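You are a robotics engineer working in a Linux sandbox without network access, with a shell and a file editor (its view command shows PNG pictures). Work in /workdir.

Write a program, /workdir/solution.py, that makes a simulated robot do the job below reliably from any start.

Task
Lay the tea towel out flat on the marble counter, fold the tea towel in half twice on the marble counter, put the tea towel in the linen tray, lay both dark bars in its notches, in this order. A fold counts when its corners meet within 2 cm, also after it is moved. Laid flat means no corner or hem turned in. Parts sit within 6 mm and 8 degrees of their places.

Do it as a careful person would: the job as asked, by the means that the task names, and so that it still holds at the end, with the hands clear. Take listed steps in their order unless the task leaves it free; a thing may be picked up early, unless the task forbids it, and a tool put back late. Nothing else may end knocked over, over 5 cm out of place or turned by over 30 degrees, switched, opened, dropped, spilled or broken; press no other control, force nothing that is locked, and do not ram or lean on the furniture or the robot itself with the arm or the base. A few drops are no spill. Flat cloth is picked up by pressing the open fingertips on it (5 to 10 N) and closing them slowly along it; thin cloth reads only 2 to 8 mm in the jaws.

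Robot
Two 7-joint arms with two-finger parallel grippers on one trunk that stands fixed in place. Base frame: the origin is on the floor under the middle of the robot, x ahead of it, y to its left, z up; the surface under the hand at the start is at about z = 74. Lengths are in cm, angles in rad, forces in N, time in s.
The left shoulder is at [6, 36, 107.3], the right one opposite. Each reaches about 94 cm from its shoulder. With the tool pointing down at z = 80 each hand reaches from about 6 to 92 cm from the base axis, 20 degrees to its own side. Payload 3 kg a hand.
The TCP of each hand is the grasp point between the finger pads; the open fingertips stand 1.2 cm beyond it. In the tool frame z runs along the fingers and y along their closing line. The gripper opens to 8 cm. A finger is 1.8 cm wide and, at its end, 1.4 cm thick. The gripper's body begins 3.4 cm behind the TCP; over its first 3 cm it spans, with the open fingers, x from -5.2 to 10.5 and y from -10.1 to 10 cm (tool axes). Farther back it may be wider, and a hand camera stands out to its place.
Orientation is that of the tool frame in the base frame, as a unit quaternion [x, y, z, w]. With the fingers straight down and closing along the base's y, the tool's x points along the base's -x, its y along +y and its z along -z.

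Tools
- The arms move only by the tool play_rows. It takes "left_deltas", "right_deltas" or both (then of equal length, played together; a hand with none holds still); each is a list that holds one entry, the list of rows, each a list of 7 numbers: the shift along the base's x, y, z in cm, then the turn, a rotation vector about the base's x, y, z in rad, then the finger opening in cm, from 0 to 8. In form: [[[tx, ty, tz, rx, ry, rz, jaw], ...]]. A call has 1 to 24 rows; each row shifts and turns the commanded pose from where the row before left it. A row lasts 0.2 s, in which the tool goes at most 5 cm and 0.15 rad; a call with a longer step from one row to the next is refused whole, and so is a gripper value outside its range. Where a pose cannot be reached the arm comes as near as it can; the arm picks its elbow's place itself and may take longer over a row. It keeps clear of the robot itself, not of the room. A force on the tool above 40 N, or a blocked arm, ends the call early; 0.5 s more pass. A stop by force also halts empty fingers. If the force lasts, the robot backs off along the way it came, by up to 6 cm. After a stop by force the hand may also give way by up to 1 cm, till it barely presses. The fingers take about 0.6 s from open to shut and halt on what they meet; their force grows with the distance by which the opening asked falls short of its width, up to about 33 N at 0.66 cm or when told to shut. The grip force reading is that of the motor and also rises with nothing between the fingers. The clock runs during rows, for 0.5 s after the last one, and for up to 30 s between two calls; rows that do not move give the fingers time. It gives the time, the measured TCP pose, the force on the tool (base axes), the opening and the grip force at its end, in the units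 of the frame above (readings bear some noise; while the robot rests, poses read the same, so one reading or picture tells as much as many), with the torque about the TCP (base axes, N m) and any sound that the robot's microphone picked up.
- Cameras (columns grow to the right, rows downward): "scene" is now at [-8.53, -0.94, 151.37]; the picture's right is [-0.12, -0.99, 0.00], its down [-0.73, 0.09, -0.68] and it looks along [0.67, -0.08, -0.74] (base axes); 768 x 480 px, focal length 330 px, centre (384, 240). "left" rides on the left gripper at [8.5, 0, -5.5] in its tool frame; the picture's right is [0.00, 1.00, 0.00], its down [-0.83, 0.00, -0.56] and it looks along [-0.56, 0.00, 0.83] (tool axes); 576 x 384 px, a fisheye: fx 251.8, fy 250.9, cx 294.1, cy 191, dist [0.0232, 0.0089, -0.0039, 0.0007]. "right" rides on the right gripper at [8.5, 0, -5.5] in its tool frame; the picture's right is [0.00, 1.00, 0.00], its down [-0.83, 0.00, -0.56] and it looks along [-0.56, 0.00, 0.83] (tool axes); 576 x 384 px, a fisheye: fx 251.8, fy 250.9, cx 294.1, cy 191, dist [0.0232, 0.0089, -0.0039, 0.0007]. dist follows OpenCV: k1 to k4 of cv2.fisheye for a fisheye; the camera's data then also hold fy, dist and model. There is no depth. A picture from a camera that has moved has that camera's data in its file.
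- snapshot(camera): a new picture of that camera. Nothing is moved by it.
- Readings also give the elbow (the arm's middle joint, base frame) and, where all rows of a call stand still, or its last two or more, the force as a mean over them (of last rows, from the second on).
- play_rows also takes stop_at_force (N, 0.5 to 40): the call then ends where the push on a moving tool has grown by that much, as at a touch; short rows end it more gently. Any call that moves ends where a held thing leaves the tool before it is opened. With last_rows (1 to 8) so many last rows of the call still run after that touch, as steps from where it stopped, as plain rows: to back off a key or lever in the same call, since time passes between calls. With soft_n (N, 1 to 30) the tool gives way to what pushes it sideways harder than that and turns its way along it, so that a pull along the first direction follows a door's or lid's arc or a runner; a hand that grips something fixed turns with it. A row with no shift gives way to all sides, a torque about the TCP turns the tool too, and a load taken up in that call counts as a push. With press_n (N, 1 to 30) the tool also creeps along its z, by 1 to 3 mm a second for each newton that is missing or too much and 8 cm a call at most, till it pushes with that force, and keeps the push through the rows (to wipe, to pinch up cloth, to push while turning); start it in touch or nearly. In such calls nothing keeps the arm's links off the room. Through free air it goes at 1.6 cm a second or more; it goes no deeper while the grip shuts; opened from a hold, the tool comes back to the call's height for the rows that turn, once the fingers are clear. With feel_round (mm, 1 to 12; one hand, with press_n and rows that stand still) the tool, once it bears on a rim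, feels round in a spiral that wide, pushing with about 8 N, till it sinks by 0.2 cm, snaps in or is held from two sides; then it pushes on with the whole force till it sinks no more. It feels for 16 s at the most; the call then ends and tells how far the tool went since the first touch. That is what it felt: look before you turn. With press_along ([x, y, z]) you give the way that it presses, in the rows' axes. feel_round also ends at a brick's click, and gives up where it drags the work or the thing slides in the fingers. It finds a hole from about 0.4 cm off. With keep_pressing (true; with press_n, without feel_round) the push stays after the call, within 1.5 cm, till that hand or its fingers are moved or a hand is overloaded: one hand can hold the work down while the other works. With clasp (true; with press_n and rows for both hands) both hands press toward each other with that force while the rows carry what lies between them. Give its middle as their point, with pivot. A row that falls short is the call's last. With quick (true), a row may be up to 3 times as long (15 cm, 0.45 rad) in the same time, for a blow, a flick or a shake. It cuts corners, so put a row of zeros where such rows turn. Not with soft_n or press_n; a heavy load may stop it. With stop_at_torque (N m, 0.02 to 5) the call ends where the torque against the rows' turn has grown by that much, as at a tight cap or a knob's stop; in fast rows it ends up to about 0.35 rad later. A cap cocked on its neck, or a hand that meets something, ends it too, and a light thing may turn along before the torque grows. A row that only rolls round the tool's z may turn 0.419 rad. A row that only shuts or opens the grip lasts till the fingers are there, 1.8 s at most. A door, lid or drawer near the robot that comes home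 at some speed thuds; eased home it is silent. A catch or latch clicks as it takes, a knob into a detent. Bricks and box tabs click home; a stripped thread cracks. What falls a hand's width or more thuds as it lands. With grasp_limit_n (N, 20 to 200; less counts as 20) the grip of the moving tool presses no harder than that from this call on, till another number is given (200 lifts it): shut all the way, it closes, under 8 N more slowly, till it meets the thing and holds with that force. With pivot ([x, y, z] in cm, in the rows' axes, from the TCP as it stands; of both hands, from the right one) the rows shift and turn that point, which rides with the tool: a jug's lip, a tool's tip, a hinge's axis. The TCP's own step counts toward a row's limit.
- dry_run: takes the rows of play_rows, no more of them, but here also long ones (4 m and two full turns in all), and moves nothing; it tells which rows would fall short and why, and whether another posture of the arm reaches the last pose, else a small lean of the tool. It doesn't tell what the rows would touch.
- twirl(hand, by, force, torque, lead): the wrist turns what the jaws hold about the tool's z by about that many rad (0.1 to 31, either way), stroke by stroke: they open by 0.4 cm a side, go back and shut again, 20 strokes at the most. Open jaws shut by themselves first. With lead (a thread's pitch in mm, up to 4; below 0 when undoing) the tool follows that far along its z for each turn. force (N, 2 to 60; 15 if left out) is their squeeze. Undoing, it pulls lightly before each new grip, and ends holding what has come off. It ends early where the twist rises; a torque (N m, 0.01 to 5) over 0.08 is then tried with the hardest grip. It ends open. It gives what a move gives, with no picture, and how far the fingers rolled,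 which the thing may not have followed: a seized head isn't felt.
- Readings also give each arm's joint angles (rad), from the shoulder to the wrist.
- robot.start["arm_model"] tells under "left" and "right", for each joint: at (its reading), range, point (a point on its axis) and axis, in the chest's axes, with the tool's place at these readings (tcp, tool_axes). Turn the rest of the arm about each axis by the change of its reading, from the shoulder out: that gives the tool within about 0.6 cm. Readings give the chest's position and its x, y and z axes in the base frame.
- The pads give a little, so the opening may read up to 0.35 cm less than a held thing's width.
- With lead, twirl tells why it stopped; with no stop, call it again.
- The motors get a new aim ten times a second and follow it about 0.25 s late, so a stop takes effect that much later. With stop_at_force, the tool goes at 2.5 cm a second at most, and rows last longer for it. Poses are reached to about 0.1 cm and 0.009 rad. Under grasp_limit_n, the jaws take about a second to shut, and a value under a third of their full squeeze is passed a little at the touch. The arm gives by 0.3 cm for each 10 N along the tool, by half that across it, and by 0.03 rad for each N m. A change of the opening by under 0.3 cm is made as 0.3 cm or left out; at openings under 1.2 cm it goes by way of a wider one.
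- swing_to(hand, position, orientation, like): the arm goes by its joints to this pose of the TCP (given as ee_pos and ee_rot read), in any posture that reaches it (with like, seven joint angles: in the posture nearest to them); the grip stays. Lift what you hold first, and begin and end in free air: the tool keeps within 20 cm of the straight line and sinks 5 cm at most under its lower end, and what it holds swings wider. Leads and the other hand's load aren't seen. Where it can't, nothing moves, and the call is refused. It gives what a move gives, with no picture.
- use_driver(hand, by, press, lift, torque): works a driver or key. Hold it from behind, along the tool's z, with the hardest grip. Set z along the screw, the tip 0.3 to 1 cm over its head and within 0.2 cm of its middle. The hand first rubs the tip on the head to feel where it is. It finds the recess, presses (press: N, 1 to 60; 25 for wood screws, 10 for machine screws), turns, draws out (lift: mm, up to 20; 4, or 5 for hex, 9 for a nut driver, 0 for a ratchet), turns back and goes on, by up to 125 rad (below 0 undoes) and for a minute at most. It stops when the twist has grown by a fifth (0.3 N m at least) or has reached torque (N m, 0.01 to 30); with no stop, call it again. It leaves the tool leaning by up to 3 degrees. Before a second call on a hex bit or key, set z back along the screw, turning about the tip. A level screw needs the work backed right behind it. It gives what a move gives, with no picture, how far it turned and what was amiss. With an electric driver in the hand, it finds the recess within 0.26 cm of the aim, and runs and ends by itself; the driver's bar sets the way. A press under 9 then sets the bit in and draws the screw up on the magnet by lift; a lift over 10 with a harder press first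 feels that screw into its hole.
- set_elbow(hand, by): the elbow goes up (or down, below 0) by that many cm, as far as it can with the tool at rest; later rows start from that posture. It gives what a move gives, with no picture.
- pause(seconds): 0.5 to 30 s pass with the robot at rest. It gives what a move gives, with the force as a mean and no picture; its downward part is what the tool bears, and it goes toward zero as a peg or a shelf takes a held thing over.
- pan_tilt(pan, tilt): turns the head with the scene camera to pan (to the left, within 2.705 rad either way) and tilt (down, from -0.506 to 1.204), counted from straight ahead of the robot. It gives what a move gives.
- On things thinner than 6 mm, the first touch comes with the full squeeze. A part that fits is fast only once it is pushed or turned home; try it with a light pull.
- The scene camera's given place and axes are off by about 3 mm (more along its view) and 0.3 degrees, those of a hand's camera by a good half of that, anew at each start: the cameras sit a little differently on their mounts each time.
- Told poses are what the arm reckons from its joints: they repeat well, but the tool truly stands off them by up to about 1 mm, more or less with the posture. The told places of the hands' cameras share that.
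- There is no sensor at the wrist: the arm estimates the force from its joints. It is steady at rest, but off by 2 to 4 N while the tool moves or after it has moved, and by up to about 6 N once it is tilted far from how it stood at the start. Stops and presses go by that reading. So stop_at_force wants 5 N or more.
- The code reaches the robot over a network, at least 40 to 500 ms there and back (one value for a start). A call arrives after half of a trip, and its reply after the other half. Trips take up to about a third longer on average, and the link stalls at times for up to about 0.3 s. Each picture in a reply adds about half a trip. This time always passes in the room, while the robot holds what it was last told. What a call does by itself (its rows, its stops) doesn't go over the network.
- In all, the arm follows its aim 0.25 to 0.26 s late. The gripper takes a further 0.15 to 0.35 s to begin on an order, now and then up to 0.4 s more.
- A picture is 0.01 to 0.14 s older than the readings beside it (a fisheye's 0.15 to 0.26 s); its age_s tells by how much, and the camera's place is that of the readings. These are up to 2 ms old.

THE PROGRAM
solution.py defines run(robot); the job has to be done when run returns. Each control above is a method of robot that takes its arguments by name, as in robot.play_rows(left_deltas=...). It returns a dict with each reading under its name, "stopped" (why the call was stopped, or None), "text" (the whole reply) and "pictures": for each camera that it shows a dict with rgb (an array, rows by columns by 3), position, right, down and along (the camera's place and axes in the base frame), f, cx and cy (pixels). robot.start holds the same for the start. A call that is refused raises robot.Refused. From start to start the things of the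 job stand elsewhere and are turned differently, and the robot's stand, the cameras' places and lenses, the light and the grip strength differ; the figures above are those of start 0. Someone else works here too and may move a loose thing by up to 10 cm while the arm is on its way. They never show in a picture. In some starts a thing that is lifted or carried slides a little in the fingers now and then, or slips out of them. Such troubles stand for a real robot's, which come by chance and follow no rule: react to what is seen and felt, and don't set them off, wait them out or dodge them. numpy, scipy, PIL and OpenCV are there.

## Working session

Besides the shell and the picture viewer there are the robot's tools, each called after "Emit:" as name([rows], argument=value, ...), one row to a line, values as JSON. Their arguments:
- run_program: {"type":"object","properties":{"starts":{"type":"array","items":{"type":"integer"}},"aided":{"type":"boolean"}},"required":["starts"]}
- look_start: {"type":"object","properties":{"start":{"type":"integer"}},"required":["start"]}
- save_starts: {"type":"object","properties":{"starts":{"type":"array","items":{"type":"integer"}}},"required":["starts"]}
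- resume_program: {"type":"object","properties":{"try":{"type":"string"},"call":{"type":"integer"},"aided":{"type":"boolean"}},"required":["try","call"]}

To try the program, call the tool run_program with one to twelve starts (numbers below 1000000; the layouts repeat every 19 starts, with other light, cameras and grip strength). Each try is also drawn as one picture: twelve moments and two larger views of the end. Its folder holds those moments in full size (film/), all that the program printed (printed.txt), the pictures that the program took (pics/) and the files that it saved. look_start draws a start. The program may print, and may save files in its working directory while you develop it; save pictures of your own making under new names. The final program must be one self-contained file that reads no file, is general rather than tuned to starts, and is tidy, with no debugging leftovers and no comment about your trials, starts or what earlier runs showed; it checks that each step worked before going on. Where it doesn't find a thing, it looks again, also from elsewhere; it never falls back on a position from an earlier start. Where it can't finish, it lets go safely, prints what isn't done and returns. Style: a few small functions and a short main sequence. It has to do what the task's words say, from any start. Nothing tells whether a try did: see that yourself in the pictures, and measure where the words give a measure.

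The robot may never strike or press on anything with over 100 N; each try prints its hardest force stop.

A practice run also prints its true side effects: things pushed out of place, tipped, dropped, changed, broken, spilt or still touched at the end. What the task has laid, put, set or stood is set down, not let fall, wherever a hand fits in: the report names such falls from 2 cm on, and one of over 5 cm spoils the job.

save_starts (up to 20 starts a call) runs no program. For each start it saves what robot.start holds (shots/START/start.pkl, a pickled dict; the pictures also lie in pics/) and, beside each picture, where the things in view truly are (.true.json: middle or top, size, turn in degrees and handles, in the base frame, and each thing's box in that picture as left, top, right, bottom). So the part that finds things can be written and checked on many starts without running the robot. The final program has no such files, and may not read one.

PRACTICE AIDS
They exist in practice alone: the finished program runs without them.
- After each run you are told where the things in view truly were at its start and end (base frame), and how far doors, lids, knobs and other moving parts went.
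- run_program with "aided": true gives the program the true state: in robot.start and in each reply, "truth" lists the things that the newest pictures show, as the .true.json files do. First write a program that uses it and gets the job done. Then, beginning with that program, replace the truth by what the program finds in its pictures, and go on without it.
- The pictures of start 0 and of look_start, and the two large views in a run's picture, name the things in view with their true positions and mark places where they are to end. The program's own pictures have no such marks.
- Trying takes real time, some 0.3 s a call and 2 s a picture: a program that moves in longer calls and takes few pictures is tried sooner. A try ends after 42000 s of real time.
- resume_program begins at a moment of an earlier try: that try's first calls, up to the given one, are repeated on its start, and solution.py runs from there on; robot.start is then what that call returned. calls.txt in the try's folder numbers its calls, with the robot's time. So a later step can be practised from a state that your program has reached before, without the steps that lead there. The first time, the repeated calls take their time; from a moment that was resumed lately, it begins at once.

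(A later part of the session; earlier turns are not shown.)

Emit:
run_program(starts=[0,1,2,3,4,7,8,9,11,13,14,15], aided=true)

```text
start 0: the program ran to its end; ended at 210 s after 92 calls; force stops 0; side effects: none; picture: runs/014_start0/film.png
truly, at the start (base frame, cm): tea towel middle [66.6, 24.0, 76.1], its own corners [[51.0, 19.4, 74.1], [65.8, 16.9, 74.1], [74.7, 32.6, 74.1], [68.4, 25.5, 81.4]], 22% lying open; marble counter top [75.0, -9.0, 74.0], turned 90.0 degrees; linen tray top [73.5, -47.0, 74.8], turned -90.0 degrees; dark bar middle [51.5, -42.7, 74.8], turned -93.0 degrees; dark bar middle [56.5, -46.5, 74.8], turned -92.0 degrees; wing nut middle [55.0, 47.5, 75.2], turned -120.0 degrees; thick washer middle [66.5, 48.5, 74.4], turned -90.0 degrees; pusher block middle [74.0, 47.5, 75.8], turned -90.0 degrees; linen tray middle [73.5, -47.0, 76.3], turned -90.0 degrees; wing nut middle [59.5, 54.5, 75.2], turned -70.0 degrees
truly, at the end (base frame, cm): tea towel middle [65.5, 13.5, 74.7], its own corners [[54.1, 31.5, 75.5], [49.8, 8.5, 74.1], [77.5, -7.9, 74.1], [53.0, 22.8, 75.0]], 44% lying open; marble counter top [75.0, -9.0, 74.0], turned 90.0 degrees; linen tray top [73.5, -47.0, 74.8], turned -90.0 degrees; dark bar middle [51.5, -42.7, 74.8], turned -93.0 degrees; dark bar middle [56.5, -46.5, 74.8], turned -92.0 degrees; wing nut middle [55.0, 47.5, 75.2], turned -120.0 degrees; thick washer middle [66.5, 48.5, 74.4], turned -90.0 degrees; pusher block middle [74.0, 47.5, 75.8], turned -90.0 degrees; wing nut middle [59.5, 54.5, 75.2], turned -70.0 degrees; linen tray middle [73.5, -47.0, 76.3], turned -90.0 degrees; thick washer middle [67.5, 55.0, 74.4], turned -90.0 degrees; follower disc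 middle [78.0, 55.0, 75.8], turned -90.0 degrees
truly, parts that move: blue mailer left inner wall turns from 90 (shut) to 0 (open) degrees: -0 at the start, -0 to -0 on the way, -0 at the end; blue mailer left front ear turns from 90 (shut) to 0 (open) degrees: -0 at the start, -0 to -0 on the way, -0 at the end; blue mailer front wall turns from 90 (shut) to 0 (open) degrees: 0 at the start, 0 to 0 on the way, 0 at the end
Site(front=45.0, left=41.5, back=np.float64(83.24182864735423), lane=np.float64(12.0)) (110.5, 8, 105.5, 3) [(13, 90.5, 0), (6, 83.5, 0), (1.6, 76.2, 0)]
Spreading the towel again: the load slipped out of the fingers
Spreading the towel again: the second corner does not show
Spreading the towel again: the load slipped out of the fingers
) or _run)(Spy(robot))
         ~~~~~~~~~~~~~~~~~~~~~~~~~~~~~~~~^^^^^^^^^^^^
  File "solution.py", line 721, in trial
    near = spread(arms, site); print("FLAT")
  File "solution.py", line 629, in spread
    raise Trouble("the towel is not laid flat")
<run_path>.Trouble: the towel is not laid flat

start 1: the program ran to its end; ended at 165 s after 73 calls; force stops 1, the hardest at 52 N; side effects: none; picture: runs/014_start1/film.png
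truly, at the start (base frame, cm): tea towel middle [62.6, 39.8, 76.1], its own corners [[47.0, 38.2, 74.1], [60.8, 33.1, 74.1], [70.7, 47.9, 74.1], [62.8, 39.2, 79.0]], 21% lying open; marble counter top [64.9, 1.0, 74.0], turned 90.0 degrees; linen tray top [63.5, -37.0, 74.8], turned -90.0 degrees; dark bar middle [41.1, -30.4, 74.8], turned -88.0 degrees; dark bar middle [45.8, -35.5, 74.8], turned -91.0 degrees; linen tray middle [63.5, -37.0, 76.3], turned -90.0 degrees; mailer leaflet middle [78.6, 12.8, 88.7], turned -93.0 degrees; pusher block middle [64.0, 57.5, 75.8], turned -90.0 degrees; thick washer middle [56.5, 58.5, 74.4], turned -90.0 degrees; hopper lid middle [70.5, -58.3, 74.7], turned -90.0 degrees; wing nut middle [45.0, 57.5, 75.2], turned -120.0 degrees
truly, at the end (base frame, cm): tea towel middle [52.3, 14.7, 74.2], its own corners [[69.9, 37.1, 74.1], [69.1, -8.0, 74.1], [34.3, -7.0, 74.1], [36.0, 36.9, 75.1]], 97% lying open; marble counter top [64.9, 1.0, 74.0], turned 90.0 degrees; linen tray top [63.5, -37.0, 74.8], turned -90.0 degrees; dark bar middle [41.1, -30.4, 74.8], turned -88.0 degrees; dark bar middle [45.8, -35.5, 74.8], turned -91.0 degrees; thick washer middle [56.5, 58.5, 74.4], turned -90.0 degrees; linen tray middle [63.5, -37.0, 76.3], turned -90.0 degrees; pusher block middle [64.0, 57.5, 75.8], turned -90.0 degrees
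truly, parts that move: blue mailer left inner wall turns from 90 (shut) to 0 (open) degrees: -0 at the start, -0 to -0 on the way, -0 at the end; blue mailer front wall turns from 90 (shut) to 0 (open) degrees: 0 at the start, 0 to 0 on the way, 0 at the end; blue mailer left front ear turns from 90 (shut) to 0 (open) degrees: -0 at the start, -0 to -0 on the way, -0 at the end; blue mailer left outer wall turns from 90 (shut) to 0 (open) degrees: -0 at the start, -0 to -0 on the way, -0 at the end
Site(front=34.75, left=51.5, back=np.float64(70.89749448529582), lane=np.float64(14.5)) (110.5, 10, 106, 4.8) [(13, 90.5, -10), (6, 83.5, -20), (1.6, 76.6, -20)]
Spreading the towel again: the load slipped out of the fingers
Spreading the towel again: no corner shows
Spreading the towel again: the pinch caught no cloth
) or _run)(Spy(robot))
         ~~~~~~~~~~~~~~~~~~~~~~~~~~~~~~~~^^^^^^^^^^^^
  File "solution.py", line 721, in trial
    near = spread(arms, site); print("FLAT")
  File "solution.py", line 629, in spread
    raise Trouble("the towel is not laid flat")
<run_path>.Trouble: the towel is not laid flat

start 2: the program ran to its end; ended at 467 s after 176 calls; force stops 0; side effects: none; picture: runs/014_start2/film.png
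truly, at the start (base frame, cm): tea towel middle [63.0, 27.7, 75.9], its own corners [[47.2, 24.6, 74.1], [60.1, 20.1, 74.1], [71.7, 35.6, 74.1], [67.3, 35.6, 74.7]], 21% lying open; marble counter top [69.9, -4.0, 74.0], turned 90.0 degrees; linen tray top [68.5, -42.0, 74.8], turned -90.0 degrees; dark bar middle [45.6, -32.2, 74.8], turned -95.0 degrees; dark bar middle [50.4, -37.3, 74.8], turned -91.0 degrees; linen tray middle [68.5, -42.0, 76.3], turned -90.0 degrees; wing nut middle [50.0, 52.5, 75.2], turned -120.0 degrees
truly, at the end (base frame, cm): tea towel middle [67.9, 16.2, 75.2], its own corners [[57.0, 19.2, 74.1], [67.8, -3.2, 74.1], [57.0, 4.4, 74.9], [70.3, 43.3, 75.7]], 30% lying open; marble counter top [69.9, -4.0, 74.0], turned 90.0 degrees; linen tray top [68.5, -42.0, 74.8], turned -90.0 degrees; dark bar middle [45.6, -32.2, 74.8], turned -95.0 degrees; dark bar middle [50.4, -37.3, 74.8], turned -91.0 degrees; pusher block middle [69.0, 52.5, 75.8], turned -90.0 degrees; thick washer middle [61.5, 53.5, 74.4], turned -90.0 degrees; follower disc middle [73.0, 60.0, 75.8], turned -90.0 degrees; thick washer middle [62.5, 60.0, 74.4], turned -90.0 degrees; wing nut middle [50.0, 52.5, 75.2], turned -120.0 degrees; wing nut middle [54.5, 59.5, 75.2], turned -70.0 degrees; press base middle [65.0, 76.0, 81.6], turned -90.0 degrees; mailer leaflet middle [86.4, -1.4, 88.7], turned -93.0 degrees; cheese press leaflet middle [89.7, 78.0, 87.3], turned -90.0 degrees; press bar middle [48.5, 75.0, 74.9], turned -88.0 degrees
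truly, parts that move: blue mailer left front ear turns from 90 (shut) to 0 (open) degrees: -0 at the start, -0 to -0 on the way, -0 at the end; blue mailer front wall turns from 90 (shut) to 0 (open) degrees: 0 at the start, 0 to 0 on the way, 0 at the end; blue mailer right front ear turns from 90 (shut) to 0 (open) degrees: -0 at the start, -0 to -0 on the way, -0 at the end
Site(front=40.25, left=47.0, back=np.float64(79.49590124273038), lane=np.float64(12.0)) (110, 6, 105, 2.5) [(13, 90.5, 0), (6, 83.5, 0), (1.6, 76.2, 0)]
Spreading the towel again: the second corner does not show
Spreading the towel again: the second corner does not show
Spreading the towel again: the second corner does not show
Spreading the towel again: the second corner does not show
) or _run)(Spy(robot))
         ~~~~~~~~~~~~~~~~~~~~~~~~~~~~~~~~^^^^^^^^^^^^
  File "solution.py", line 721, in trial
    near = spread(arms, site); print("FLAT")
  File "solution.py", line 629, in spread
    raise Trouble("the towel is not laid flat")
<run_path>.Trouble: the towel is not laid flat

start 3: the program ran to its end; ended at 256 s after 102 calls; force stops 0; side effects: none; picture: runs/014_start3/film.png
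truly, at the start (base frame, cm): tea towel middle [62.3, 28.4, 76.2], its own corners [[47.6, 22.1, 74.1], [62.6, 21.6, 74.1], [68.8, 38.5, 74.1], [63.6, 25.6, 79.7]], 22% lying open; marble counter top [70.0, -9.0, 74.0], turned 90.0 degrees; linen tray top [68.5, -47.0, 74.8], turned -90.0 degrees; dark bar middle [43.6, -43.6, 74.8], turned -92.0 degrees; dark bar middle [49.4, -45.6, 74.8], turned -79.0 degrees; linen tray middle [68.5, -47.0, 76.3], turned -90.0 degrees
truly, at the end (base frame, cm): tea towel middle [48.2, -0.6, 75.3], its own corners [[50.1, -7.2, 74.1], [46.5, 17.6, 74.1], [39.4, 4.3, 63.1], [49.0, -7.5, 74.6]], 29% lying open; marble counter top [70.0, -9.0, 74.0], turned 90.0 degrees; linen tray top [68.5, -47.0, 74.8], turned -90.0 degrees; dark bar middle [43.6, -43.6, 74.8], turned -92.0 degrees; dark bar middle [49.4, -45.6, 74.8], turned -79.0 degrees; linen tray middle [68.5, -47.0, 76.3], turned -90.0 degrees
Site(front=40.0, left=41.5, back=np.float64(80.87761996046595), lane=np.float64(12.0)) (110.5, 8, 105.5, 3) [(13, 90.5, -10), (6, 83.5, -20), (1.6, 76.6, -20)]
Spreading the towel again: the load slipped out of the fingers
Spreading the towel again: the pinch caught no cloth
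) or _run)(Spy(robot))
         ~~~~~~~~~~~~~~~~~~~~~~~~~~~~~~~~^^^^^^^^^^^^
  File "solution.py", line 721, in trial
    near = spread(arms, site); print("FLAT")
  File "solution.py", line 629, in spread
    raise Trouble("the towel is not laid flat")
<run_path>.Trouble: the towel is not laid flat

start 4: the program ran to its end; ended at 153 s after 52 calls; force stops 0; side effects: none; picture: runs/014_start4/film.png
truly, at the start (base frame, cm): tea towel middle [65.4, 37.1, 75.9], its own corners [[49.2, 35.3, 74.1], [64.2, 30.4, 74.1], [74.0, 45.8, 74.1], [70.2, 41.0, 75.1]], 23% lying open; marble counter top [70.0, -4.0, 74.0], turned 90.0 degrees; linen tray top [68.5, -42.0, 74.8], turned -90.0 degrees; dark bar middle [46.2, -42.7, 74.8], turned -90.0 degrees; dark bar middle [51.3, -41.4, 74.8], turned -88.0 degrees; mailer leaflet middle [87.5, -2.2, 88.7], turned -99.0 degrees; linen tray middle [68.5, -42.0, 76.3], turned -90.0 degrees
truly, at the end (base frame, cm): tea towel middle [59.0, 11.6, 74.1], its own corners [[41.0, 33.7, 74.1], [42.7, -10.1, 74.1], [77.7, -10.3, 74.1], [75.4, 34.4, 74.1]], 97% lying open; marble counter top [70.0, -4.0, 74.0], turned 90.0 degrees; linen tray top [68.5, -42.0, 74.8], turned -90.0 degrees; dark bar middle [46.2, -42.7, 74.8], turned -90.0 degrees; dark bar middle [51.3, -41.4, 74.8], turned -88.0 degrees; wing nut middle [50.0, 52.5, 75.2], turned -120.0 degrees; linen tray middle [68.5, -42.0, 76.3], turned -90.0 degrees; mailer leaflet middle [87.5, -2.2, 88.7], turned -99.0 degrees; press bar middle [48.5, 75.0, 74.9], turned -88.0 degrees
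truly, parts that move: blue mailer left front ear turns from 90 (shut) to 0 (open) degrees: -0 at the start, -0 to -0 on the way, -0 at the end; blue mailer front wall turns from 90 (shut) to 0 (open) degrees: 0 at the start, 0 to 0 on the way, 0 at the end; blue mailer right front ear turns from 90 (shut) to 0 (open) degrees: -0 at the start, -0 to -0 on the way, -0 at the end
Site(front=40.0, left=46.75, back=np.float64(78.77880110718242), lane=np.float64(12.0)) (110.5, 10, 106, 4.8) [(13, 90.5, 0), (6, 83.5, 0), (1.6, 76.2, 0)]
FLAT
ion.py", line 634, in fold_once
    pinch_corners(arms, site, left=near[0], right=near[1])
    ~~~~~~~~~~~~~^^^^^^^^^^^^^^^^^^^^^^^^^^^^^^^^^^^^^^^^^
  File "solution.py", line 484, in pinch_corners
    raise Trouble("the corner is no longer there")
<run_path>.Trouble: the corner is no longer there

start 7: the program ran to its end; ended at 216 s after 95 calls; force stops 2, the hardest at 52 N; side effects: none; picture: runs/014_start7/film.png
truly, at the start (base frame, cm): tea towel middle [57.1, 19.9, 76.0], its own corners [[41.4, 24.2, 74.1], [53.5, 14.0, 74.1], [69.8, 21.6, 74.1], [62.9, 31.0, 74.1]], 24% lying open; marble counter top [60.0, -14.0, 74.0], turned 90.0 degrees; linen tray top [58.5, -52.0, 74.8], turned -90.0 degrees; dark bar middle [34.4, -50.7, 74.8], turned -100.0 degrees; dark bar middle [40.2, -51.5, 74.8], turned -90.0 degrees; linen tray middle [58.5, -52.0, 76.3], turned -90.0 degrees
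truly, at the end (base frame, cm): tea towel middle [43.0, -6.0, 75.6], its own corners [[47.1, 2.6, 76.1], [47.6, 0.4, 74.8], [43.8, -8.7, 76.3], [50.6, 7.0, 74.1]], 21% lying open; marble counter top [60.0, -14.0, 74.0], turned 90.0 degrees; linen tray top [58.5, -52.0, 74.8], turned -90.0 degrees; dark bar middle [34.4, -50.7, 74.8], turned -100.0 degrees; dark bar middle [40.2, -51.5, 74.8], turned -90.0 degrees; mailer leaflet middle [78.5, -10.1, 88.7], turned -98.0 degrees; linen tray middle [58.5, -52.0, 76.3], turned -90.0 degrees
truly, parts that move: blue mailer left front ear turns from 90 (shut) to 0 (open) degrees: -0 at the start, -0 to -0 on the way, -0 at the end; blue mailer front wall turns from 90 (shut) to 0 (open) degrees: 0 at the start, 0 to 0 on the way, 0 at the end
Site(front=30.0, left=36.75, back=np.float64(69.88701381825261), lane=np.float64(10.75)) (110.5, 10, 106, 4.8) [(13, 90.5, -10), (6, 83.5, -20), (1.6, 76.6, -20)]
Spreading the towel again: the corner is no longer there
Spreading the towel again: the pinch caught no cloth
Spreading the towel again: the load slipped out of the fingers
Spreading the towel again: no corner shows
) or _run)(Spy(robot))
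         ~~~~~~~~~~~~~~~~~~~~~~~~~~~~~~~~^^^^^^^^^^^^
  File "solution.py", line 721, in trial
    near = spread(arms, site); print("FLAT")
  File "solution.py", line 629, in spread
    raise Trouble("the towel is not laid flat")
<run_path>.Trouble: the towel is not laid flat

start 8: the program ran to its end; ended at 129 s after 58 calls; force stops 1, the hardest at 40 N; side effects: none; picture: runs/014_start8/film.png
truly, at the start (base frame, cm): tea towel middle [64.1, 29.6, 76.4], its own corners [[49.0, 34.7, 74.1], [59.4, 24.3, 74.2], [76.2, 32.4, 74.1], [62.6, 24.4, 78.0]], 20% lying open; marble counter top [69.9, -4.0, 74.0], turned 90.0 degrees; linen tray top [68.5, -42.0, 74.8], turned -90.0 degrees; dark bar middle [44.0, -40.4, 74.8], turned -94.0 degrees; dark bar middle [50.0, -38.5, 74.8], turned -91.0 degrees; mailer leaflet middle [83.2, 5.1, 88.7], turned -91.0 degrees; linen tray middle [68.5, -42.0, 76.3], turned -90.0 degrees
truly, at the end (base frame, cm): tea towel middle [55.5, 11.0, 74.8], its own corners [[44.4, 34.2, 76.3], [72.8, 6.6, 74.1], [44.1, -12.7, 75.2], [68.9, 12.8, 74.1]], 44% lying open; marble counter top [69.9, -4.0, 74.0], turned 90.0 degrees; linen tray top [68.5, -42.0, 74.8], turned -90.0 degrees; dark bar middle [44.0, -40.4, 74.8], turned -94.0 degrees; dark bar middle [50.0, -38.5, 74.8], turned -91.0 degrees; linen tray middle [68.5, -42.0, 76.3], turned -90.0 degrees; mailer leaflet middle [83.2, 5.1, 88.7], turned -91.0 degrees
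truly, parts that move: blue mailer left outer wall turns from 90 (shut) to 0 (open) degrees: -0 at the start, -0 to -0 on the way, -0 at the end; blue mailer left front ear turns from 90 (shut) to 0 (open) degrees: -0 at the start, -0 to -0 on the way, -0 at the end; blue mailer left inner wall turns from 90 (shut) to 0 (open) degrees: -0 at the start, -0 to -0 on the way, -0 at the end; blue mailer front wall turns from 90 (shut) to 0 (open) degrees: 0 at the start, 0 to 0 on the way, 0 at the end
Site(front=39.75, left=46.75, back=np.float64(76.34641012012717), lane=np.float64(12.0)) (110, 6, 105, 2.5) [(13, 90.5, 0), (6, 83.5, 0), (1.6, 76.2, 0)]
Spreading the towel again: the pinch caught no cloth
Spreading the towel again: the pinch caught no cloth
Spreading the towel again: the pinch caught no cloth
) or _run)(Spy(robot))
         ~~~~~~~~~~~~~~~~~~~~~~~~~~~~~~~~^^^^^^^^^^^^
  File "solution.py", line 721, in trial
    near = spread(arms, site); print("FLAT")
  File "solution.py", line 629, in spread
    raise Trouble("the towel is not laid flat")
<run_path>.Trouble: the towel is not laid flat

start 9: the program ran to its end; ended at 265 s after 112 calls; force stops 0; side effects: none; picture: runs/014_start9/film.png
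truly, at the start (base frame, cm): tea towel middle [51.8, 35.2, 76.2], its own corners [[35.4, 32.4, 74.1], [49.0, 28.6, 74.1], [62.5, 42.7, 74.1], [57.3, 38.6, 77.5]], 21% lying open; marble counter top [64.9, 1.0, 74.0], turned 90.0 degrees; linen tray top [63.5, -37.0, 74.8], turned -90.0 degrees; dark bar middle [39.1, -29.6, 74.8], turned -92.0 degrees; dark bar middle [45.3, -44.2, 74.8], turned -96.0 degrees; linen tray middle [63.5, -37.0, 76.3], turned -90.0 degrees; mailer leaflet middle [77.1, 3.1, 88.7], turned -77.0 degrees; hopper lid middle [70.5, -58.3, 74.7], turned -90.0 degrees; copper hopper middle [60.5, -62.8, 76.3], turned -90.0 degrees; grounds drawer middle [46.4, -62.8, 76.3], turned -90.0 degrees
truly, at the end (base frame, cm): tea towel middle [46.5, 8.5, 75.6], its own corners [[52.3, 19.7, 74.1], [46.2, 5.3, 77.7], [43.4, 19.6, 74.1], [51.7, 14.7, 74.1]], 21% lying open; marble counter top [64.9, 1.0, 74.0], turned 90.0 degrees; linen tray top [63.5, -37.0, 74.8], turned -90.0 degrees; dark bar middle [39.1, -29.6, 74.8], turned -92.0 degrees; dark bar middle [45.3, -44.2, 74.8], turned -96.0 degrees; mailer leaflet middle [77.1, 3.1, 88.7], turned -77.0 degrees; linen tray middle [63.5, -37.0, 76.3], turned -90.0 degrees
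truly, parts that move: blue mailer front wall turns from 90 (shut) to 0 (open) degrees: 0 at the start, 0 to 0 on the way, 0 at the end; blue mailer right front ear turns from 90 (shut) to 0 (open) degrees: -0 at the start, -0 to -0 on the way, -0 at the end; blue mailer right outer wall turns from 90 (shut) to 0 (open) degrees: -0 at the start, -0 to -0 on the way, -0 at the end; blue mailer right inner wall turns from 90 (shut) to 0 (open) degrees: -0 at the start, -0 to -0 on the way, -0 at the end
Site(front=35.0, left=51.25, back=np.float64(65.58298164649673), lane=np.float64(14.25)) (110.5, 8, 105.5, 3) [(13, 90.5, -10), (6, 83.5, -20), (1.6, 76.6, -20)]
Spreading the towel again: the pinch caught no cloth
Spreading the towel again: no corner shows
Spreading the towel again: the second corner does not show
Spreading the towel again: no corner shows
) or _run)(Spy(robot))
         ~~~~~~~~~~~~~~~~~~~~~~~~~~~~~~~~^^^^^^^^^^^^
  File "solution.py", line 721, in trial
    near = spread(arms, site); print("FLAT")
  File "solution.py", line 629, in spread
    raise Trouble("the towel is not laid flat")
<run_path>.Trouble: the towel is not laid flat

start 11: the program ran to its end; ended at 156 s after 66 calls; force stops 1, the hardest at 47 N; side effects: none; picture: runs/014_start11/film.png
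truly, at the start (base frame, cm): tea towel middle [64.5, 23.8, 76.0], its own corners [[48.5, 22.6, 74.1], [63.2, 17.3, 74.1], [74.0, 31.5, 74.1], [65.2, 24.5, 80.3]], 22% lying open; marble counter top [69.9, -14.0, 74.0], turned 90.0 degrees; linen tray top [68.5, -52.0, 74.8], turned -90.0 degrees; dark bar middle [44.4, -38.0, 74.8], turned 82.0 degrees; dark bar middle [49.6, -50.7, 74.8], turned -90.0 degrees; linen tray middle [68.5, -52.0, 76.3], turned -90.0 degrees; grounds drawer middle [51.4, -77.8, 76.3], turned -90.0 degrees
truly, at the end (base frame, cm): tea towel middle [54.9, 15.1, 74.7], its own corners [[58.8, 26.7, 76.9], [42.8, -6.0, 74.8], [68.5, -5.4, 74.1], [53.8, 25.9, 74.3]], 53% lying open; marble counter top [69.9, -14.0, 74.0], turned 90.0 degrees; linen tray top [68.5, -52.0, 74.8], turned -90.0 degrees; dark bar middle [44.4, -38.0, 74.8], turned 82.0 degrees; dark bar middle [49.6, -50.7, 74.8], turned -90.0 degrees; wing nut middle [50.0, 42.5, 75.2], turned -120.0 degrees; thick washer middle [61.5, 43.5, 74.4], turned -90.0 degrees; wing nut middle [54.5, 49.5, 75.2], turned -70.0 degrees; pusher block middle [69.0, 42.5, 75.8], turned -90.0 degrees; thick washer middle [62.5, 50.0, 74.4], turned -90.0 degrees; follower disc middle [73.0, 50.0, 75.8], turned -90.0 degrees; press bar middle [48.5, 65.0, 74.9], turned -88.0 degrees; press base middle [65.0, 66.0, 81.6], turned -90.0 degrees
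truly, parts that move: blue mailer left front ear turns from 90 (shut) to 0 (open) degrees: -0 at the start, -0 to -0 on the way, -0 at the end; blue mailer front wall turns from 90 (shut) to 0 (open) degrees: 0 at the start, 0 to 0 on the way, 0 at the end; blue mailer right front ear turns from 90 (shut) to 0 (open) degrees: -0 at the start, -0 to -0 on the way, -0 at the end
Site(front=39.75, left=36.75, back=np.float64(87.1057779217673), lane=np.float64(10.75)) (110, 6, 105, 2.5) [(13, 90.5, -10), (6, 83.5, -20), (1.6, 76.6, -20)]
Spreading the towel again: the load slipped out of the fingers
Spreading the towel again: stopped in row 4 (left hand): the force on the tool passed its limit at 47 N (the readings are from after the stop); the commanded pose is now the measured one
Spreading the towel again: the load slipped out of the fingers
) or _run)(Spy(robot))
         ~~~~~~~~~~~~~~~~~~~~~~~~~~~~~~~~^^^^^^^^^^^^
  File "solution.py", line 721, in trial
    near = spread(arms, site); print("FLAT")
  File "solution.py", line 629, in spread
    raise Trouble("the towel is not laid flat")
<run_path>.Trouble: the towel is not laid flat

start 13: the program ran to its end; ended at 291 s after 112 calls; force stops 0; side effects: none; picture: runs/014_start13/film.png
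truly, at the start (base frame, cm): tea towel middle [67.9, 36.0, 76.0], its own corners [[52.7, 33.6, 74.1], [67.1, 29.3, 74.1], [78.0, 43.3, 74.1], [72.1, 41.9, 76.0]], 21% lying open; marble counter top [79.9, 1.0, 74.0], turned 90.0 degrees; linen tray top [78.5, -37.0, 74.8], turned -90.0 degrees; dark bar middle [55.4, -30.2, 74.8], turned -90.0 degrees; dark bar middle [60.0, -37.9, 74.8], turned -91.0 degrees; linen tray middle [78.5, -37.0, 76.3], turned -90.0 degrees; wing nut middle [60.0, 57.5, 75.2], turned -120.0 degrees
truly, at the end (base frame, cm): tea towel middle [71.5, 20.2, 75.1], its own corners [[53.3, 10.9, 74.1], [64.1, 32.9, 74.1], [69.8, 26.9, 74.2], [82.8, 2.3, 74.1]], 45% lying open; marble counter top [79.9, 1.0, 74.0], turned 90.0 degrees; linen tray top [78.5, -37.0, 74.8], turned -90.0 degrees; dark bar middle [55.4, -30.2, 74.8], turned -90.0 degrees; dark bar middle [60.0, -37.9, 74.8], turned -91.0 degrees; linen tray middle [78.5, -37.0, 76.3], turned -90.0 degrees; mailer leaflet middle [98.8, 4.7, 88.7], turned -95.0 degrees
truly, parts that move: blue mailer left front ear turns from 90 (shut) to 0 (open) degrees: -0 at the start, -0 to -0 on the way, -0 at the end; blue mailer front wall turns from 90 (shut) to 0 (open) degrees: 0 at the start, 0 to 0 on the way, 0 at the end
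Site(front=50.25, left=51.5, back=np.float64(89.55186989171234), lane=np.float64(14.5)) (110.5, 10, 106, 4.8) [(13, 90.5, -10), (6, 83.5, -20), (1.6, 76.6, -20)]
Spreading the towel again: the load slipped out of the fingers
Spreading the towel again: the pinch caught no cloth
Spreading the towel again: the pinch caught no cloth
) or _run)(Spy(robot))
         ~~~~~~~~~~~~~~~~~~~~~~~~~~~~~~~~^^^^^^^^^^^^
  File "solution.py", line 721, in trial
    near = spread(arms, site); print("FLAT")
  File "solution.py", line 629, in spread
    raise Trouble("the towel is not laid flat")
<run_path>.Trouble: the towel is not laid flat

start 14: the program ran to its end; ended at 121 s after 52 calls; force stops 0; side effects: none; picture: runs/014_start14/film.png
truly, at the start (base frame, cm): tea towel middle [61.7, 40.0, 75.9], its own corners [[45.5, 37.3, 74.1], [60.0, 33.6, 74.1], [71.1, 49.2, 74.1], [65.2, 47.1, 75.0]], 23% lying open; marble counter top [74.9, 6.0, 74.0], turned 90.0 degrees; linen tray top [73.5, -32.0, 74.8], turned -90.0 degrees; dark bar middle [50.5, -26.4, 74.8], turned -93.0 degrees; dark bar middle [54.5, -30.7, 74.8], turned -90.0 degrees; linen tray middle [73.5, -32.0, 76.3], turned -90.0 degrees; mailer leaflet middle [89.5, 16.8, 88.7], turned -84.0 degrees
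truly, at the end (base frame, cm): tea towel middle [57.9, 17.6, 74.8], its own corners [[47.4, 41.4, 74.1], [65.1, 5.9, 74.1], [58.4, -6.6, 74.1], [77.3, 29.4, 74.7]], 53% lying open; marble counter top [74.9, 6.0, 74.0], turned 90.0 degrees; linen tray top [73.5, -32.0, 74.8], turned -90.0 degrees; dark bar middle [50.5, -26.4, 74.8], turned -93.0 degrees; dark bar middle [54.5, -30.7, 74.8], turned -90.0 degrees; wing nut middle [55.0, 62.5, 75.2], turned -120.0 degrees; thick washer middle [66.5, 63.5, 74.4], turned -90.0 degrees; wing nut middle [59.5, 69.5, 75.2], turned -70.0 degrees; linen tray middle [73.5, -32.0, 76.3], turned -90.0 degrees; pusher block middle [74.0, 62.5, 75.8], turned -90.0 degrees; thick washer middle [67.5, 70.0, 74.4], turned -90.0 degrees
truly, parts that move: blue mailer left inner wall turns from 90 (shut) to 0 (open) degrees: -0 at the start, -0 to -0 on the way, -0 at the end; blue mailer left wall top turns from 90 (shut) to 0 (open) degrees: -0 at the start, -0 to -0 on the way, -0 at the end; blue mailer left outer wall turns from 90 (shut) to 0 (open) degrees: -0 at the start, -0 to -0 on the way, -0 at the end; blue mailer left front ear turns from 90 (shut) to 0 (open) degrees: -0 at the start, -0 to -0 on the way, -0 at the end; blue mailer front wall turns from 90 (shut) to 0 (open) degrees: 0 at the start, 0 to 0 on the way, 0 at the end
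Site(front=45.0, left=57.0, back=np.float64(82.02890964764713), lane=np.float64(20.0)) (110, 6, 105, 2.5) [(13, 90.5, 0), (6, 83.5, 0), (1.6, 76.2, 0)]
Spreading the towel again: the corner is no longer there
Spreading the towel again: the corner is no longer there
Spreading the towel again: the corner is no longer there
) or _run)(Spy(robot))
         ~~~~~~~~~~~~~~~~~~~~~~~~~~~~~~~~^^^^^^^^^^^^
  File "solution.py", line 721, in trial
    near = spread(arms, site); print("FLAT")
  File "solution.py", line 629, in spread
    raise Trouble("the towel is not laid flat")
<run_path>.Trouble: the towel is not laid flat

start 15: the program ran to its end; ended at 153 s after 74 calls; force stops 2, the hardest at 53 N; side effects: none; picture: runs/014_start15/film.png
truly, at the start (base frame, cm): tea towel middle [73.4, 42.6, 76.2], its own corners [[57.6, 40.1, 74.1], [70.2, 35.9, 74.1], [83.6, 50.1, 74.1], [77.6, 47.2, 78.1]], 21% lying open; marble counter top [79.9, 6.0, 74.0], turned 90.0 degrees; linen tray top [78.5, -32.0, 74.8], turned -90.0 degrees; dark bar middle [55.4, -19.7, 74.8], turned -96.0 degrees; dark bar middle [61.2, -32.0, 74.8], turned -91.0 degrees; linen tray middle [78.5, -32.0, 76.3], turned -90.0 degrees; grounds drawer middle [61.4, -57.8, 76.3], turned -90.0 degrees; wing nut middle [60.0, 62.5, 75.2], turned -120.0 degrees
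truly, at the end (base frame, cm): tea towel middle [72.7, 23.1, 74.8], its own corners [[60.0, 15.1, 74.1], [61.7, 39.6, 75.9], [54.5, 31.1, 74.1], [81.0, 6.3, 74.8]], 43% lying open; marble counter top [79.9, 6.0, 74.0], turned 90.0 degrees; dark bar middle [55.4, -19.7, 74.8], turned -96.0 degrees; dark bar middle [61.2, -32.0, 74.8], turned -91.0 degrees; wing nut middle [60.0, 62.5, 75.2], turned -120.0 degrees; thick washer middle [71.5, 63.5, 74.4], turned -90.0 degrees; pusher block middle [79.0, 62.5, 75.8], turned -90.0 degrees; wing nut middle [64.5, 69.5, 75.2], turned -70.0 degrees; mailer leaflet middle [96.9, 2.9, 88.7], turned -102.0 degrees; thick washer middle [72.5, 70.0, 74.4], turned -90.0 degrees; follower disc middle [83.0, 70.0, 75.8], turned -90.0 degrees
truly, parts that move: blue mailer left inner wall turns from 90 (shut) to 0 (open) degrees: -0 at the start, -0 to -0 on the way, -0 at the end; blue mailer left outer wall turns from 90 (shut) to 0 (open) degrees: -0 at the start, -0 to -0 on the way, -0 at the end; blue mailer left front ear turns from 90 (shut) to 0 (open) degrees: -0 at the start, -0 to -0 on the way, -0 at the end; blue mailer front wall turns from 90 (shut) to 0 (open) degrees: 0 at the start, 0 to 0 on the way, 0 at the end; blue mailer right front ear turns from 90 (shut) to 0 (open) degrees: -0 at the start, -0 to -0 on the way, -0 at the end; blue mailer right outer wall turns from 90 (shut) to 0 (open) degrees: -0 at the start, -0 to -0 on the way, -0 at the end
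Site(front=50.25, left=56.5, back=np.float64(86.25894605034186), lane=np.float64(19.5)) (110.5, 8, 105.5, 3) [(13, 90.5, -10), (6, 83.5, -20), (1.6, 76.6, -20)]
Spreading the towel again: stopped in row 4 (left hand): the force on the tool passed its limit at 53 N (the readings are from after the stop); the commanded pose is now the measured one
Spreading the towel again: the pinch caught no cloth
Spreading the towel again: the pinch caught no cloth
Spreading the towel again: stopped in row 4 (right hand): the force on the tool passed its limit at 42 N (the readings are from after the stop); the commanded pose is now the measured one
) or _run)(Spy(robot))
         ~~~~~~~~~~~~~~~~~~~~~~~~~~~~~~~~^^^^^^^^^^^^
  File "solution.py", line 721, in trial
    near = spread(arms, site); print("FLAT")
  File "solution.py", line 629, in spread
    raise Trouble("the towel is not laid flat")
<run_path>.Trouble: the towel is not laid flat
```

```bash
cd /workdir; for s in 1 15; do echo "== $s"; sed -e 's/trial>spread>//; s/take_long_hem>/tlh>/; s/pinch_corners/pc/' runs/014_start$s/log.txt | head -52 | cut -c1-200; done
```

```text
== 1
1 [0] trial>survey>look scene
      T [[47.0,38.2,74.1],[60.8,33.1,74.1],[70.7,47.9,74.1],[62.8,39.2,79.0]] 0.21 80.6
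2 [2] trial>survey>move L[45.4,23.7,107.0] F[-3,0,-1] o8.0 R[45.4,-20.3,107.0] F[-2,2,0] o8.0
3 [4] trial>survey>rest
4 [0] trial>survey>look left
5 [0] trial>survey>look right
** Site(front=34.75, left=51.5, back=np.float64(70.89749448529582), lane=np.float64(14.5)) (110.5, 10, 106, 4.8) [(13, 90.5, -10), (6, 83.5, -20), (1.6, 76.6, -20)]
6 [6] move R[42.7,-27.5,104.0] F[-1,0,-2] o8.0
7 [8] view>move L[44.6,18.6,105.0] F[-2,-1,-2] o8.0
8 [0] view>look left
   corners [([77.9, 48.7], 174, (0, 0), 0.113), ([72.0, 33.0], -179, (0, 0), 0.125), ([60.3, 47.7], -112, (0, 0), 0.132)]
9 [11] pinch_tip>move L[59.7,41.1,88.1] F[0,0,0] o8.0
10 [13] pinch_tip>pinch>move L[59.8,41.2,75.8] F[-1,-1,2] o6.99
      T [[46.9,37.6,74.1],[60.8,33.2,74.2],[70.7,48.0,74.1],[63.3,39.4,78.1]] 0.21 79.6
11 [15] pinch_tip>pinch L[60.0,41.2,75.8] F[-2,-1,2] o1.4 STOP stopped in row 8 (left hand): the held thing left the tool; the comman
      T [[46.7,39.1,74.1],[60.8,34.6,74.2],[70.7,48.2,74.1],[63.9,39.4,78.7]] 0.19 79.5
** Spreading the towel again: the load slipped out of the fingers
12 [17] put_down>release>grip L[59.9,41.2,75.7] F[-2,-1,2] o3.52 R[42.7,-27.4,104.0] F[0,-1,-1] o3.52
      T [[46.7,38.9,74.1],[60.8,33.6,74.2],[70.8,48.2,74.1],[63.8,39.4,78.4]] 0.2 79.6
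13 [19] put_down>release>move L[60.0,41.1,92.0] F[-3,0,-1] o3.52 R[42.7,-27.4,104.0] F[-1,-1,0] o3.52
      T [[46.7,38.9,74.1],[60.9,33.5,74.1],[70.8,48.2,74.1],[63.0,40.0,79.6]] 0.21 79.8
14 [20] move R[42.8,-27.5,104.1] F[-2,-1,-1] o3.52
15 [22] view>move L[44.8,18.5,105.0] F[-1,0,-2] o3.52
16 [0] view>look left
   corners [([65.4, 50.2], -123, (0, 0), 0.127), ([69.0, 29.7], 55, (0, 0), 0.137), ([75.2, 44.5], -109, (0, 0), 0.139)]
17 [26] pinch_tip>move L[61.1,40.0,88.1] F[-1,-1,0] o3.52
18 [27] pinch_tip>pinch>move L[61.2,40.0,75.7] F[-2,0,3] o7.02
      T [[46.8,38.9,74.1],[61.1,33.5,74.1],[70.9,48.3,74.1],[61.7,43.2,78.3]] 0.21 79.1
19 [30] pinch_tip>pinch L[61.3,40.0,75.6] F[-2,-1,7] o1.4
      T [[47.9,36.6,74.1],[61.1,34.4,74.2],[70.9,48.2,74.1],[61.6,41.5,77.8]] 0.18 79.5
20 [32] pinch_tip>pinch>grip L[61.3,40.0,75.6] F[-2,-2,8] o0.99
      T [[48.1,36.5,74.1],[61.1,34.5,74.2],[70.9,48.2,74.1],[61.6,41.4,77.8]] 0.18 79.7
21 [37] trail>move L[46.6,45.5,130.7] F[-2,-1,-3] o0.92 R[42.8,-27.5,104.0] F[0,0,0] o3.52
      T [[46.4,53.8,122.1],[45.9,46.5,122.0],[45.0,35.6,113.9],[47.9,45.0,133.0]] 0.11 134.1
22 [43] trail>move L[46.8,-2.2,81.6] F[-1,0,-1] o0.92
      T [[45.8,8.3,74.1],[48.6,-0.6,74.1],[45.7,-1.9,74.1],[48.1,-2.7,83.9]] 0.1 85.0
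23 [44] trail>move L[46.7,-4.6,80.0] F[-3,0,-1] o0.92
      T [[44.5,7.3,74.1],[50.6,-2.7,74.5],[45.8,-2.5,74.1],[47.9,-5.1,82.4]] 0.11 83.5
** Spreading the towel again: no corner shows
24 [45] put_down>move L[46.8,-3.4,79.0] F[-2,-2,0] o0.92
      T [[43.5,8.7,74.1],[50.1,-1.8,74.1],[45.6,-2.4,74.1],[48.0,-3.9,81.3]] 0.12 82.4
25 [46] put_down>release>grip L[46.8,-3.4,79.0] F[-3,-1,0] o3.52 R[42.8,-27.5,104.0] F[0,0,0] o3.52
      T [[43.5,9.6,74.1],[50.1,-1.7,74.1],[45.5,-2.4,74.1],[49.0,-4.1,81.5]] 0.14 82.4
26 [48] put_down>release>move L[46.8,-3.5,92.0] F[-2,1,-1] o3.52 R[42.8,-27.4,104.0] F[0,1,-1] o3.52
      T [[43.5,9.6,74.1],[50.2,-1.8,74.1],[45.5,-2.4,74.1],[59.3,-2.4,74.1]] 0.19 82.4
27 [49] move R[42.7,-27.6,104.0] F[1,0,-1] o3.52
28 [52] view>move L[44.7,18.5,104.9] F[-2,-2,-1] o3.52
29 [0] view>look left
   corners [([58.9, -1.9], -100, (0, 0), 0.066), ([43.1, 9.7], -58, (1, 0), 0.074), ([37.1, -5.5], -62, (1, 1), 0.123), ([38.5, 1.8], 51, (0, 0), 0.13), ([45.3, -15.7], 144, (1, 0), 0.138)]
30 [57] tlh>pc>move L[58.5,-3.5,87.0] F[-1,0,-1] o4.42
31 [0] tlh>pc>look left
   refit [59.1, -1.7] -107 (0, 0) 0.062
== 15
1 [0] trial>survey>look scene
      T [[57.6,40.1,74.1],[70.2,35.9,74.1],[83.6,50.1,74.1],[77.6,47.2,78.1]] 0.21 80.5
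2 [2] trial>survey>move L[59.0,28.8,107.0] F[0,-1,0] o8.01 R[58.9,-15.2,107.0] F[1,-2,0] o8.01
3 [3] trial>survey>rest
4 [0] trial>survey>look left
5 [0] trial>survey>look right
** Site(front=50.25, left=56.5, back=np.float64(86.25894605034186), lane=np.float64(19.5)) (110.5, 8, 105.5, 3) [(13, 90.5, -10), (6, 83.5, -20), (1.6, 76.6, -20)]
6 [6] move R[58.3,-22.5,104.1] F[0,-1,0] o8.01
7 [7] view>move L[60.2,23.4,105.0] F[-1,-1,0] o8.01
8 [0] view>look left
   corners [([57.6, 39.8], -49, (0, 1), 0.056), ([62.2, 33.5], 31, (0, 0), 0.095), ([81.6, 33.8], 102, (0, 0), 0.139)]
9 [11] tlh>pc>move L[59.0,38.8,87.1] F[0,-1,1] o4.4
10 [0] tlh>pc>look left
   refit [57.6, 39.9] -52 (0, 1) 0.071
11 [14] tlh>pc>pinch>move L[58.8,38.7,75.4] F[-1,0,2] o4.4 STOP stopped in row 4 (left hand): the force on the tool passed its limit a
      T [[57.7,40.0,74.1],[70.2,35.9,74.1],[83.6,50.1,74.1],[77.5,47.3,78.0]] 0.21 80.4
** Spreading the towel again: stopped in row 4 (left hand): the force on the tool passed its limit at 53 N (the readings are from after the stop); the commanded pose is now the measured one
12 [15] put_down>release>grip L[58.8,38.6,75.5] F[0,-1,1] o3.5 R[58.3,-22.5,104.0] F[1,0,0] o3.52
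      T [[57.3,39.7,74.1],[70.2,35.9,74.1],[83.6,50.1,74.1],[77.4,47.4,78.0]] 0.21 80.4
13 [17] put_down>release>move L[58.8,38.6,91.9] F[0,-2,1] o3.5 R[58.3,-22.5,104.0] F[1,0,-1] o3.52
      T [[57.4,39.6,74.1],[70.2,35.9,74.1],[83.6,50.1,74.1],[77.4,47.4,77.9]] 0.21 80.4
14 [18] move R[58.3,-22.5,104.0] F[1,0,0] o3.52
15 [20] view>move L[60.2,23.5,105.0] F[0,-2,1] o3.5
16 [0] view>look left
   corners [([57.5, 39.3], -48, (0, 1), 0.051), ([62.3, 33.3], 33, (0, 0), 0.097), ([81.7, 34.0], 123, (0, 0), 0.125)]
17 [25] tlh>pc>move L[58.8,38.2,87.0] F[0,-2,2] o4.4
18 [0] tlh>pc>look left
   refit [57.3, 39.3] -51 (0, 1) 0.063
19 [27] tlh>pc>pinch>move L[58.5,38.2,75.4] F[1,-2,6] o4.4
      T [[57.4,39.6,74.1],[70.2,35.9,74.1],[83.6,50.1,74.1],[77.4,47.5,78.0]] 0.21 80.4
20 [30] tlh>pc>pinch L[58.6,38.2,75.4] F[-1,-2,8] o1.29
      T [[57.1,39.2,74.1],[70.2,35.9,74.1],[83.6,50.1,74.1],[77.1,48.1,76.4]] 0.21 80.5
21 [32] tlh>pc>pinch>grip L[58.6,38.2,75.4] F[-2,0,11] o0.1
      T [[57.5,39.2,74.0],[70.2,35.9,74.1],[83.6,50.1,74.1],[77.1,48.1,76.3]] 0.21 80.5
22 [36] tlh>trail>move L[62.1,2.5,130.7] F[1,0,2] o0.1 R[58.2,-22.5,104.0] F[-1,0,0] o3.52
      T [[61.2,3.6,128.9],[57.6,-0.6,88.1],[67.4,4.8,74.1],[55.4,-3.0,96.0]] 0.08 129.7
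23 [43] tlh>trail>move L[62.4,50.2,81.7] F[-1,-1,0] o0.1
      T [[62.6,51.1,78.8],[53.8,14.5,74.1],[61.4,9.3,74.1],[56.7,24.2,74.1]] 0.26 80.8
24 [44] tlh>trail>move L[62.3,52.6,80.0] F[0,0,1] o0.1
      T [[62.6,53.4,77.1],[53.5,16.4,74.4],[61.9,9.3,74.1],[56.5,26.1,74.1]] 0.26 79.2
25 [46] tlh>view>move R[60.1,9.5,105.0] F[0,-1,0] o3.52
      T [[62.6,53.3,77.2],[53.5,16.4,74.3],[61.9,9.3,74.1],[56.5,26.1,74.1]] 0.26 79.2
26 [0] tlh>view>look right
      T [[62.6,53.4,77.1],[53.5,16.4,74.3],[61.9,9.3,74.1],[56.5,26.1,74.1]] 0.26 79.2
   corners [([53.5, 16.4], 41, (1, 1), 0.034), ([56.6, 26.0], -55, (0, 0), 0.082), ([72.1, 37.0], -116, (0, 0), 0.113), ([73.8, 10.0], -162, (0, 0), 0.12), ([68.0, 48.4], 157, (0, 0), 0.128)]
27 [50] tlh>pc>move R[54.9,17.3,87.0] F[-1,-2,2] o4.42
      T [[62.6,53.3,77.1],[53.5,16.4,74.3],[61.9,9.3,74.1],[56.5,26.1,74.1]] 0.26 79.2
28 [0] tlh>pc>look right
   refit [53.7, 16.5] 40 (1, 1) 0.056
29 [52] tlh>pc>pinch>move R[55.1,17.5,75.6] F[-2,-1,4] o4.4
      T [[62.6,53.3,77.1],[53.4,16.5,74.1],[61.9,9.3,74.1],[56.5,26.1,74.1]] 0.26 79.2
30 [55] tlh>pc>pinch R[55.2,17.4,75.6] F[-1,-2,8] o1.12
```

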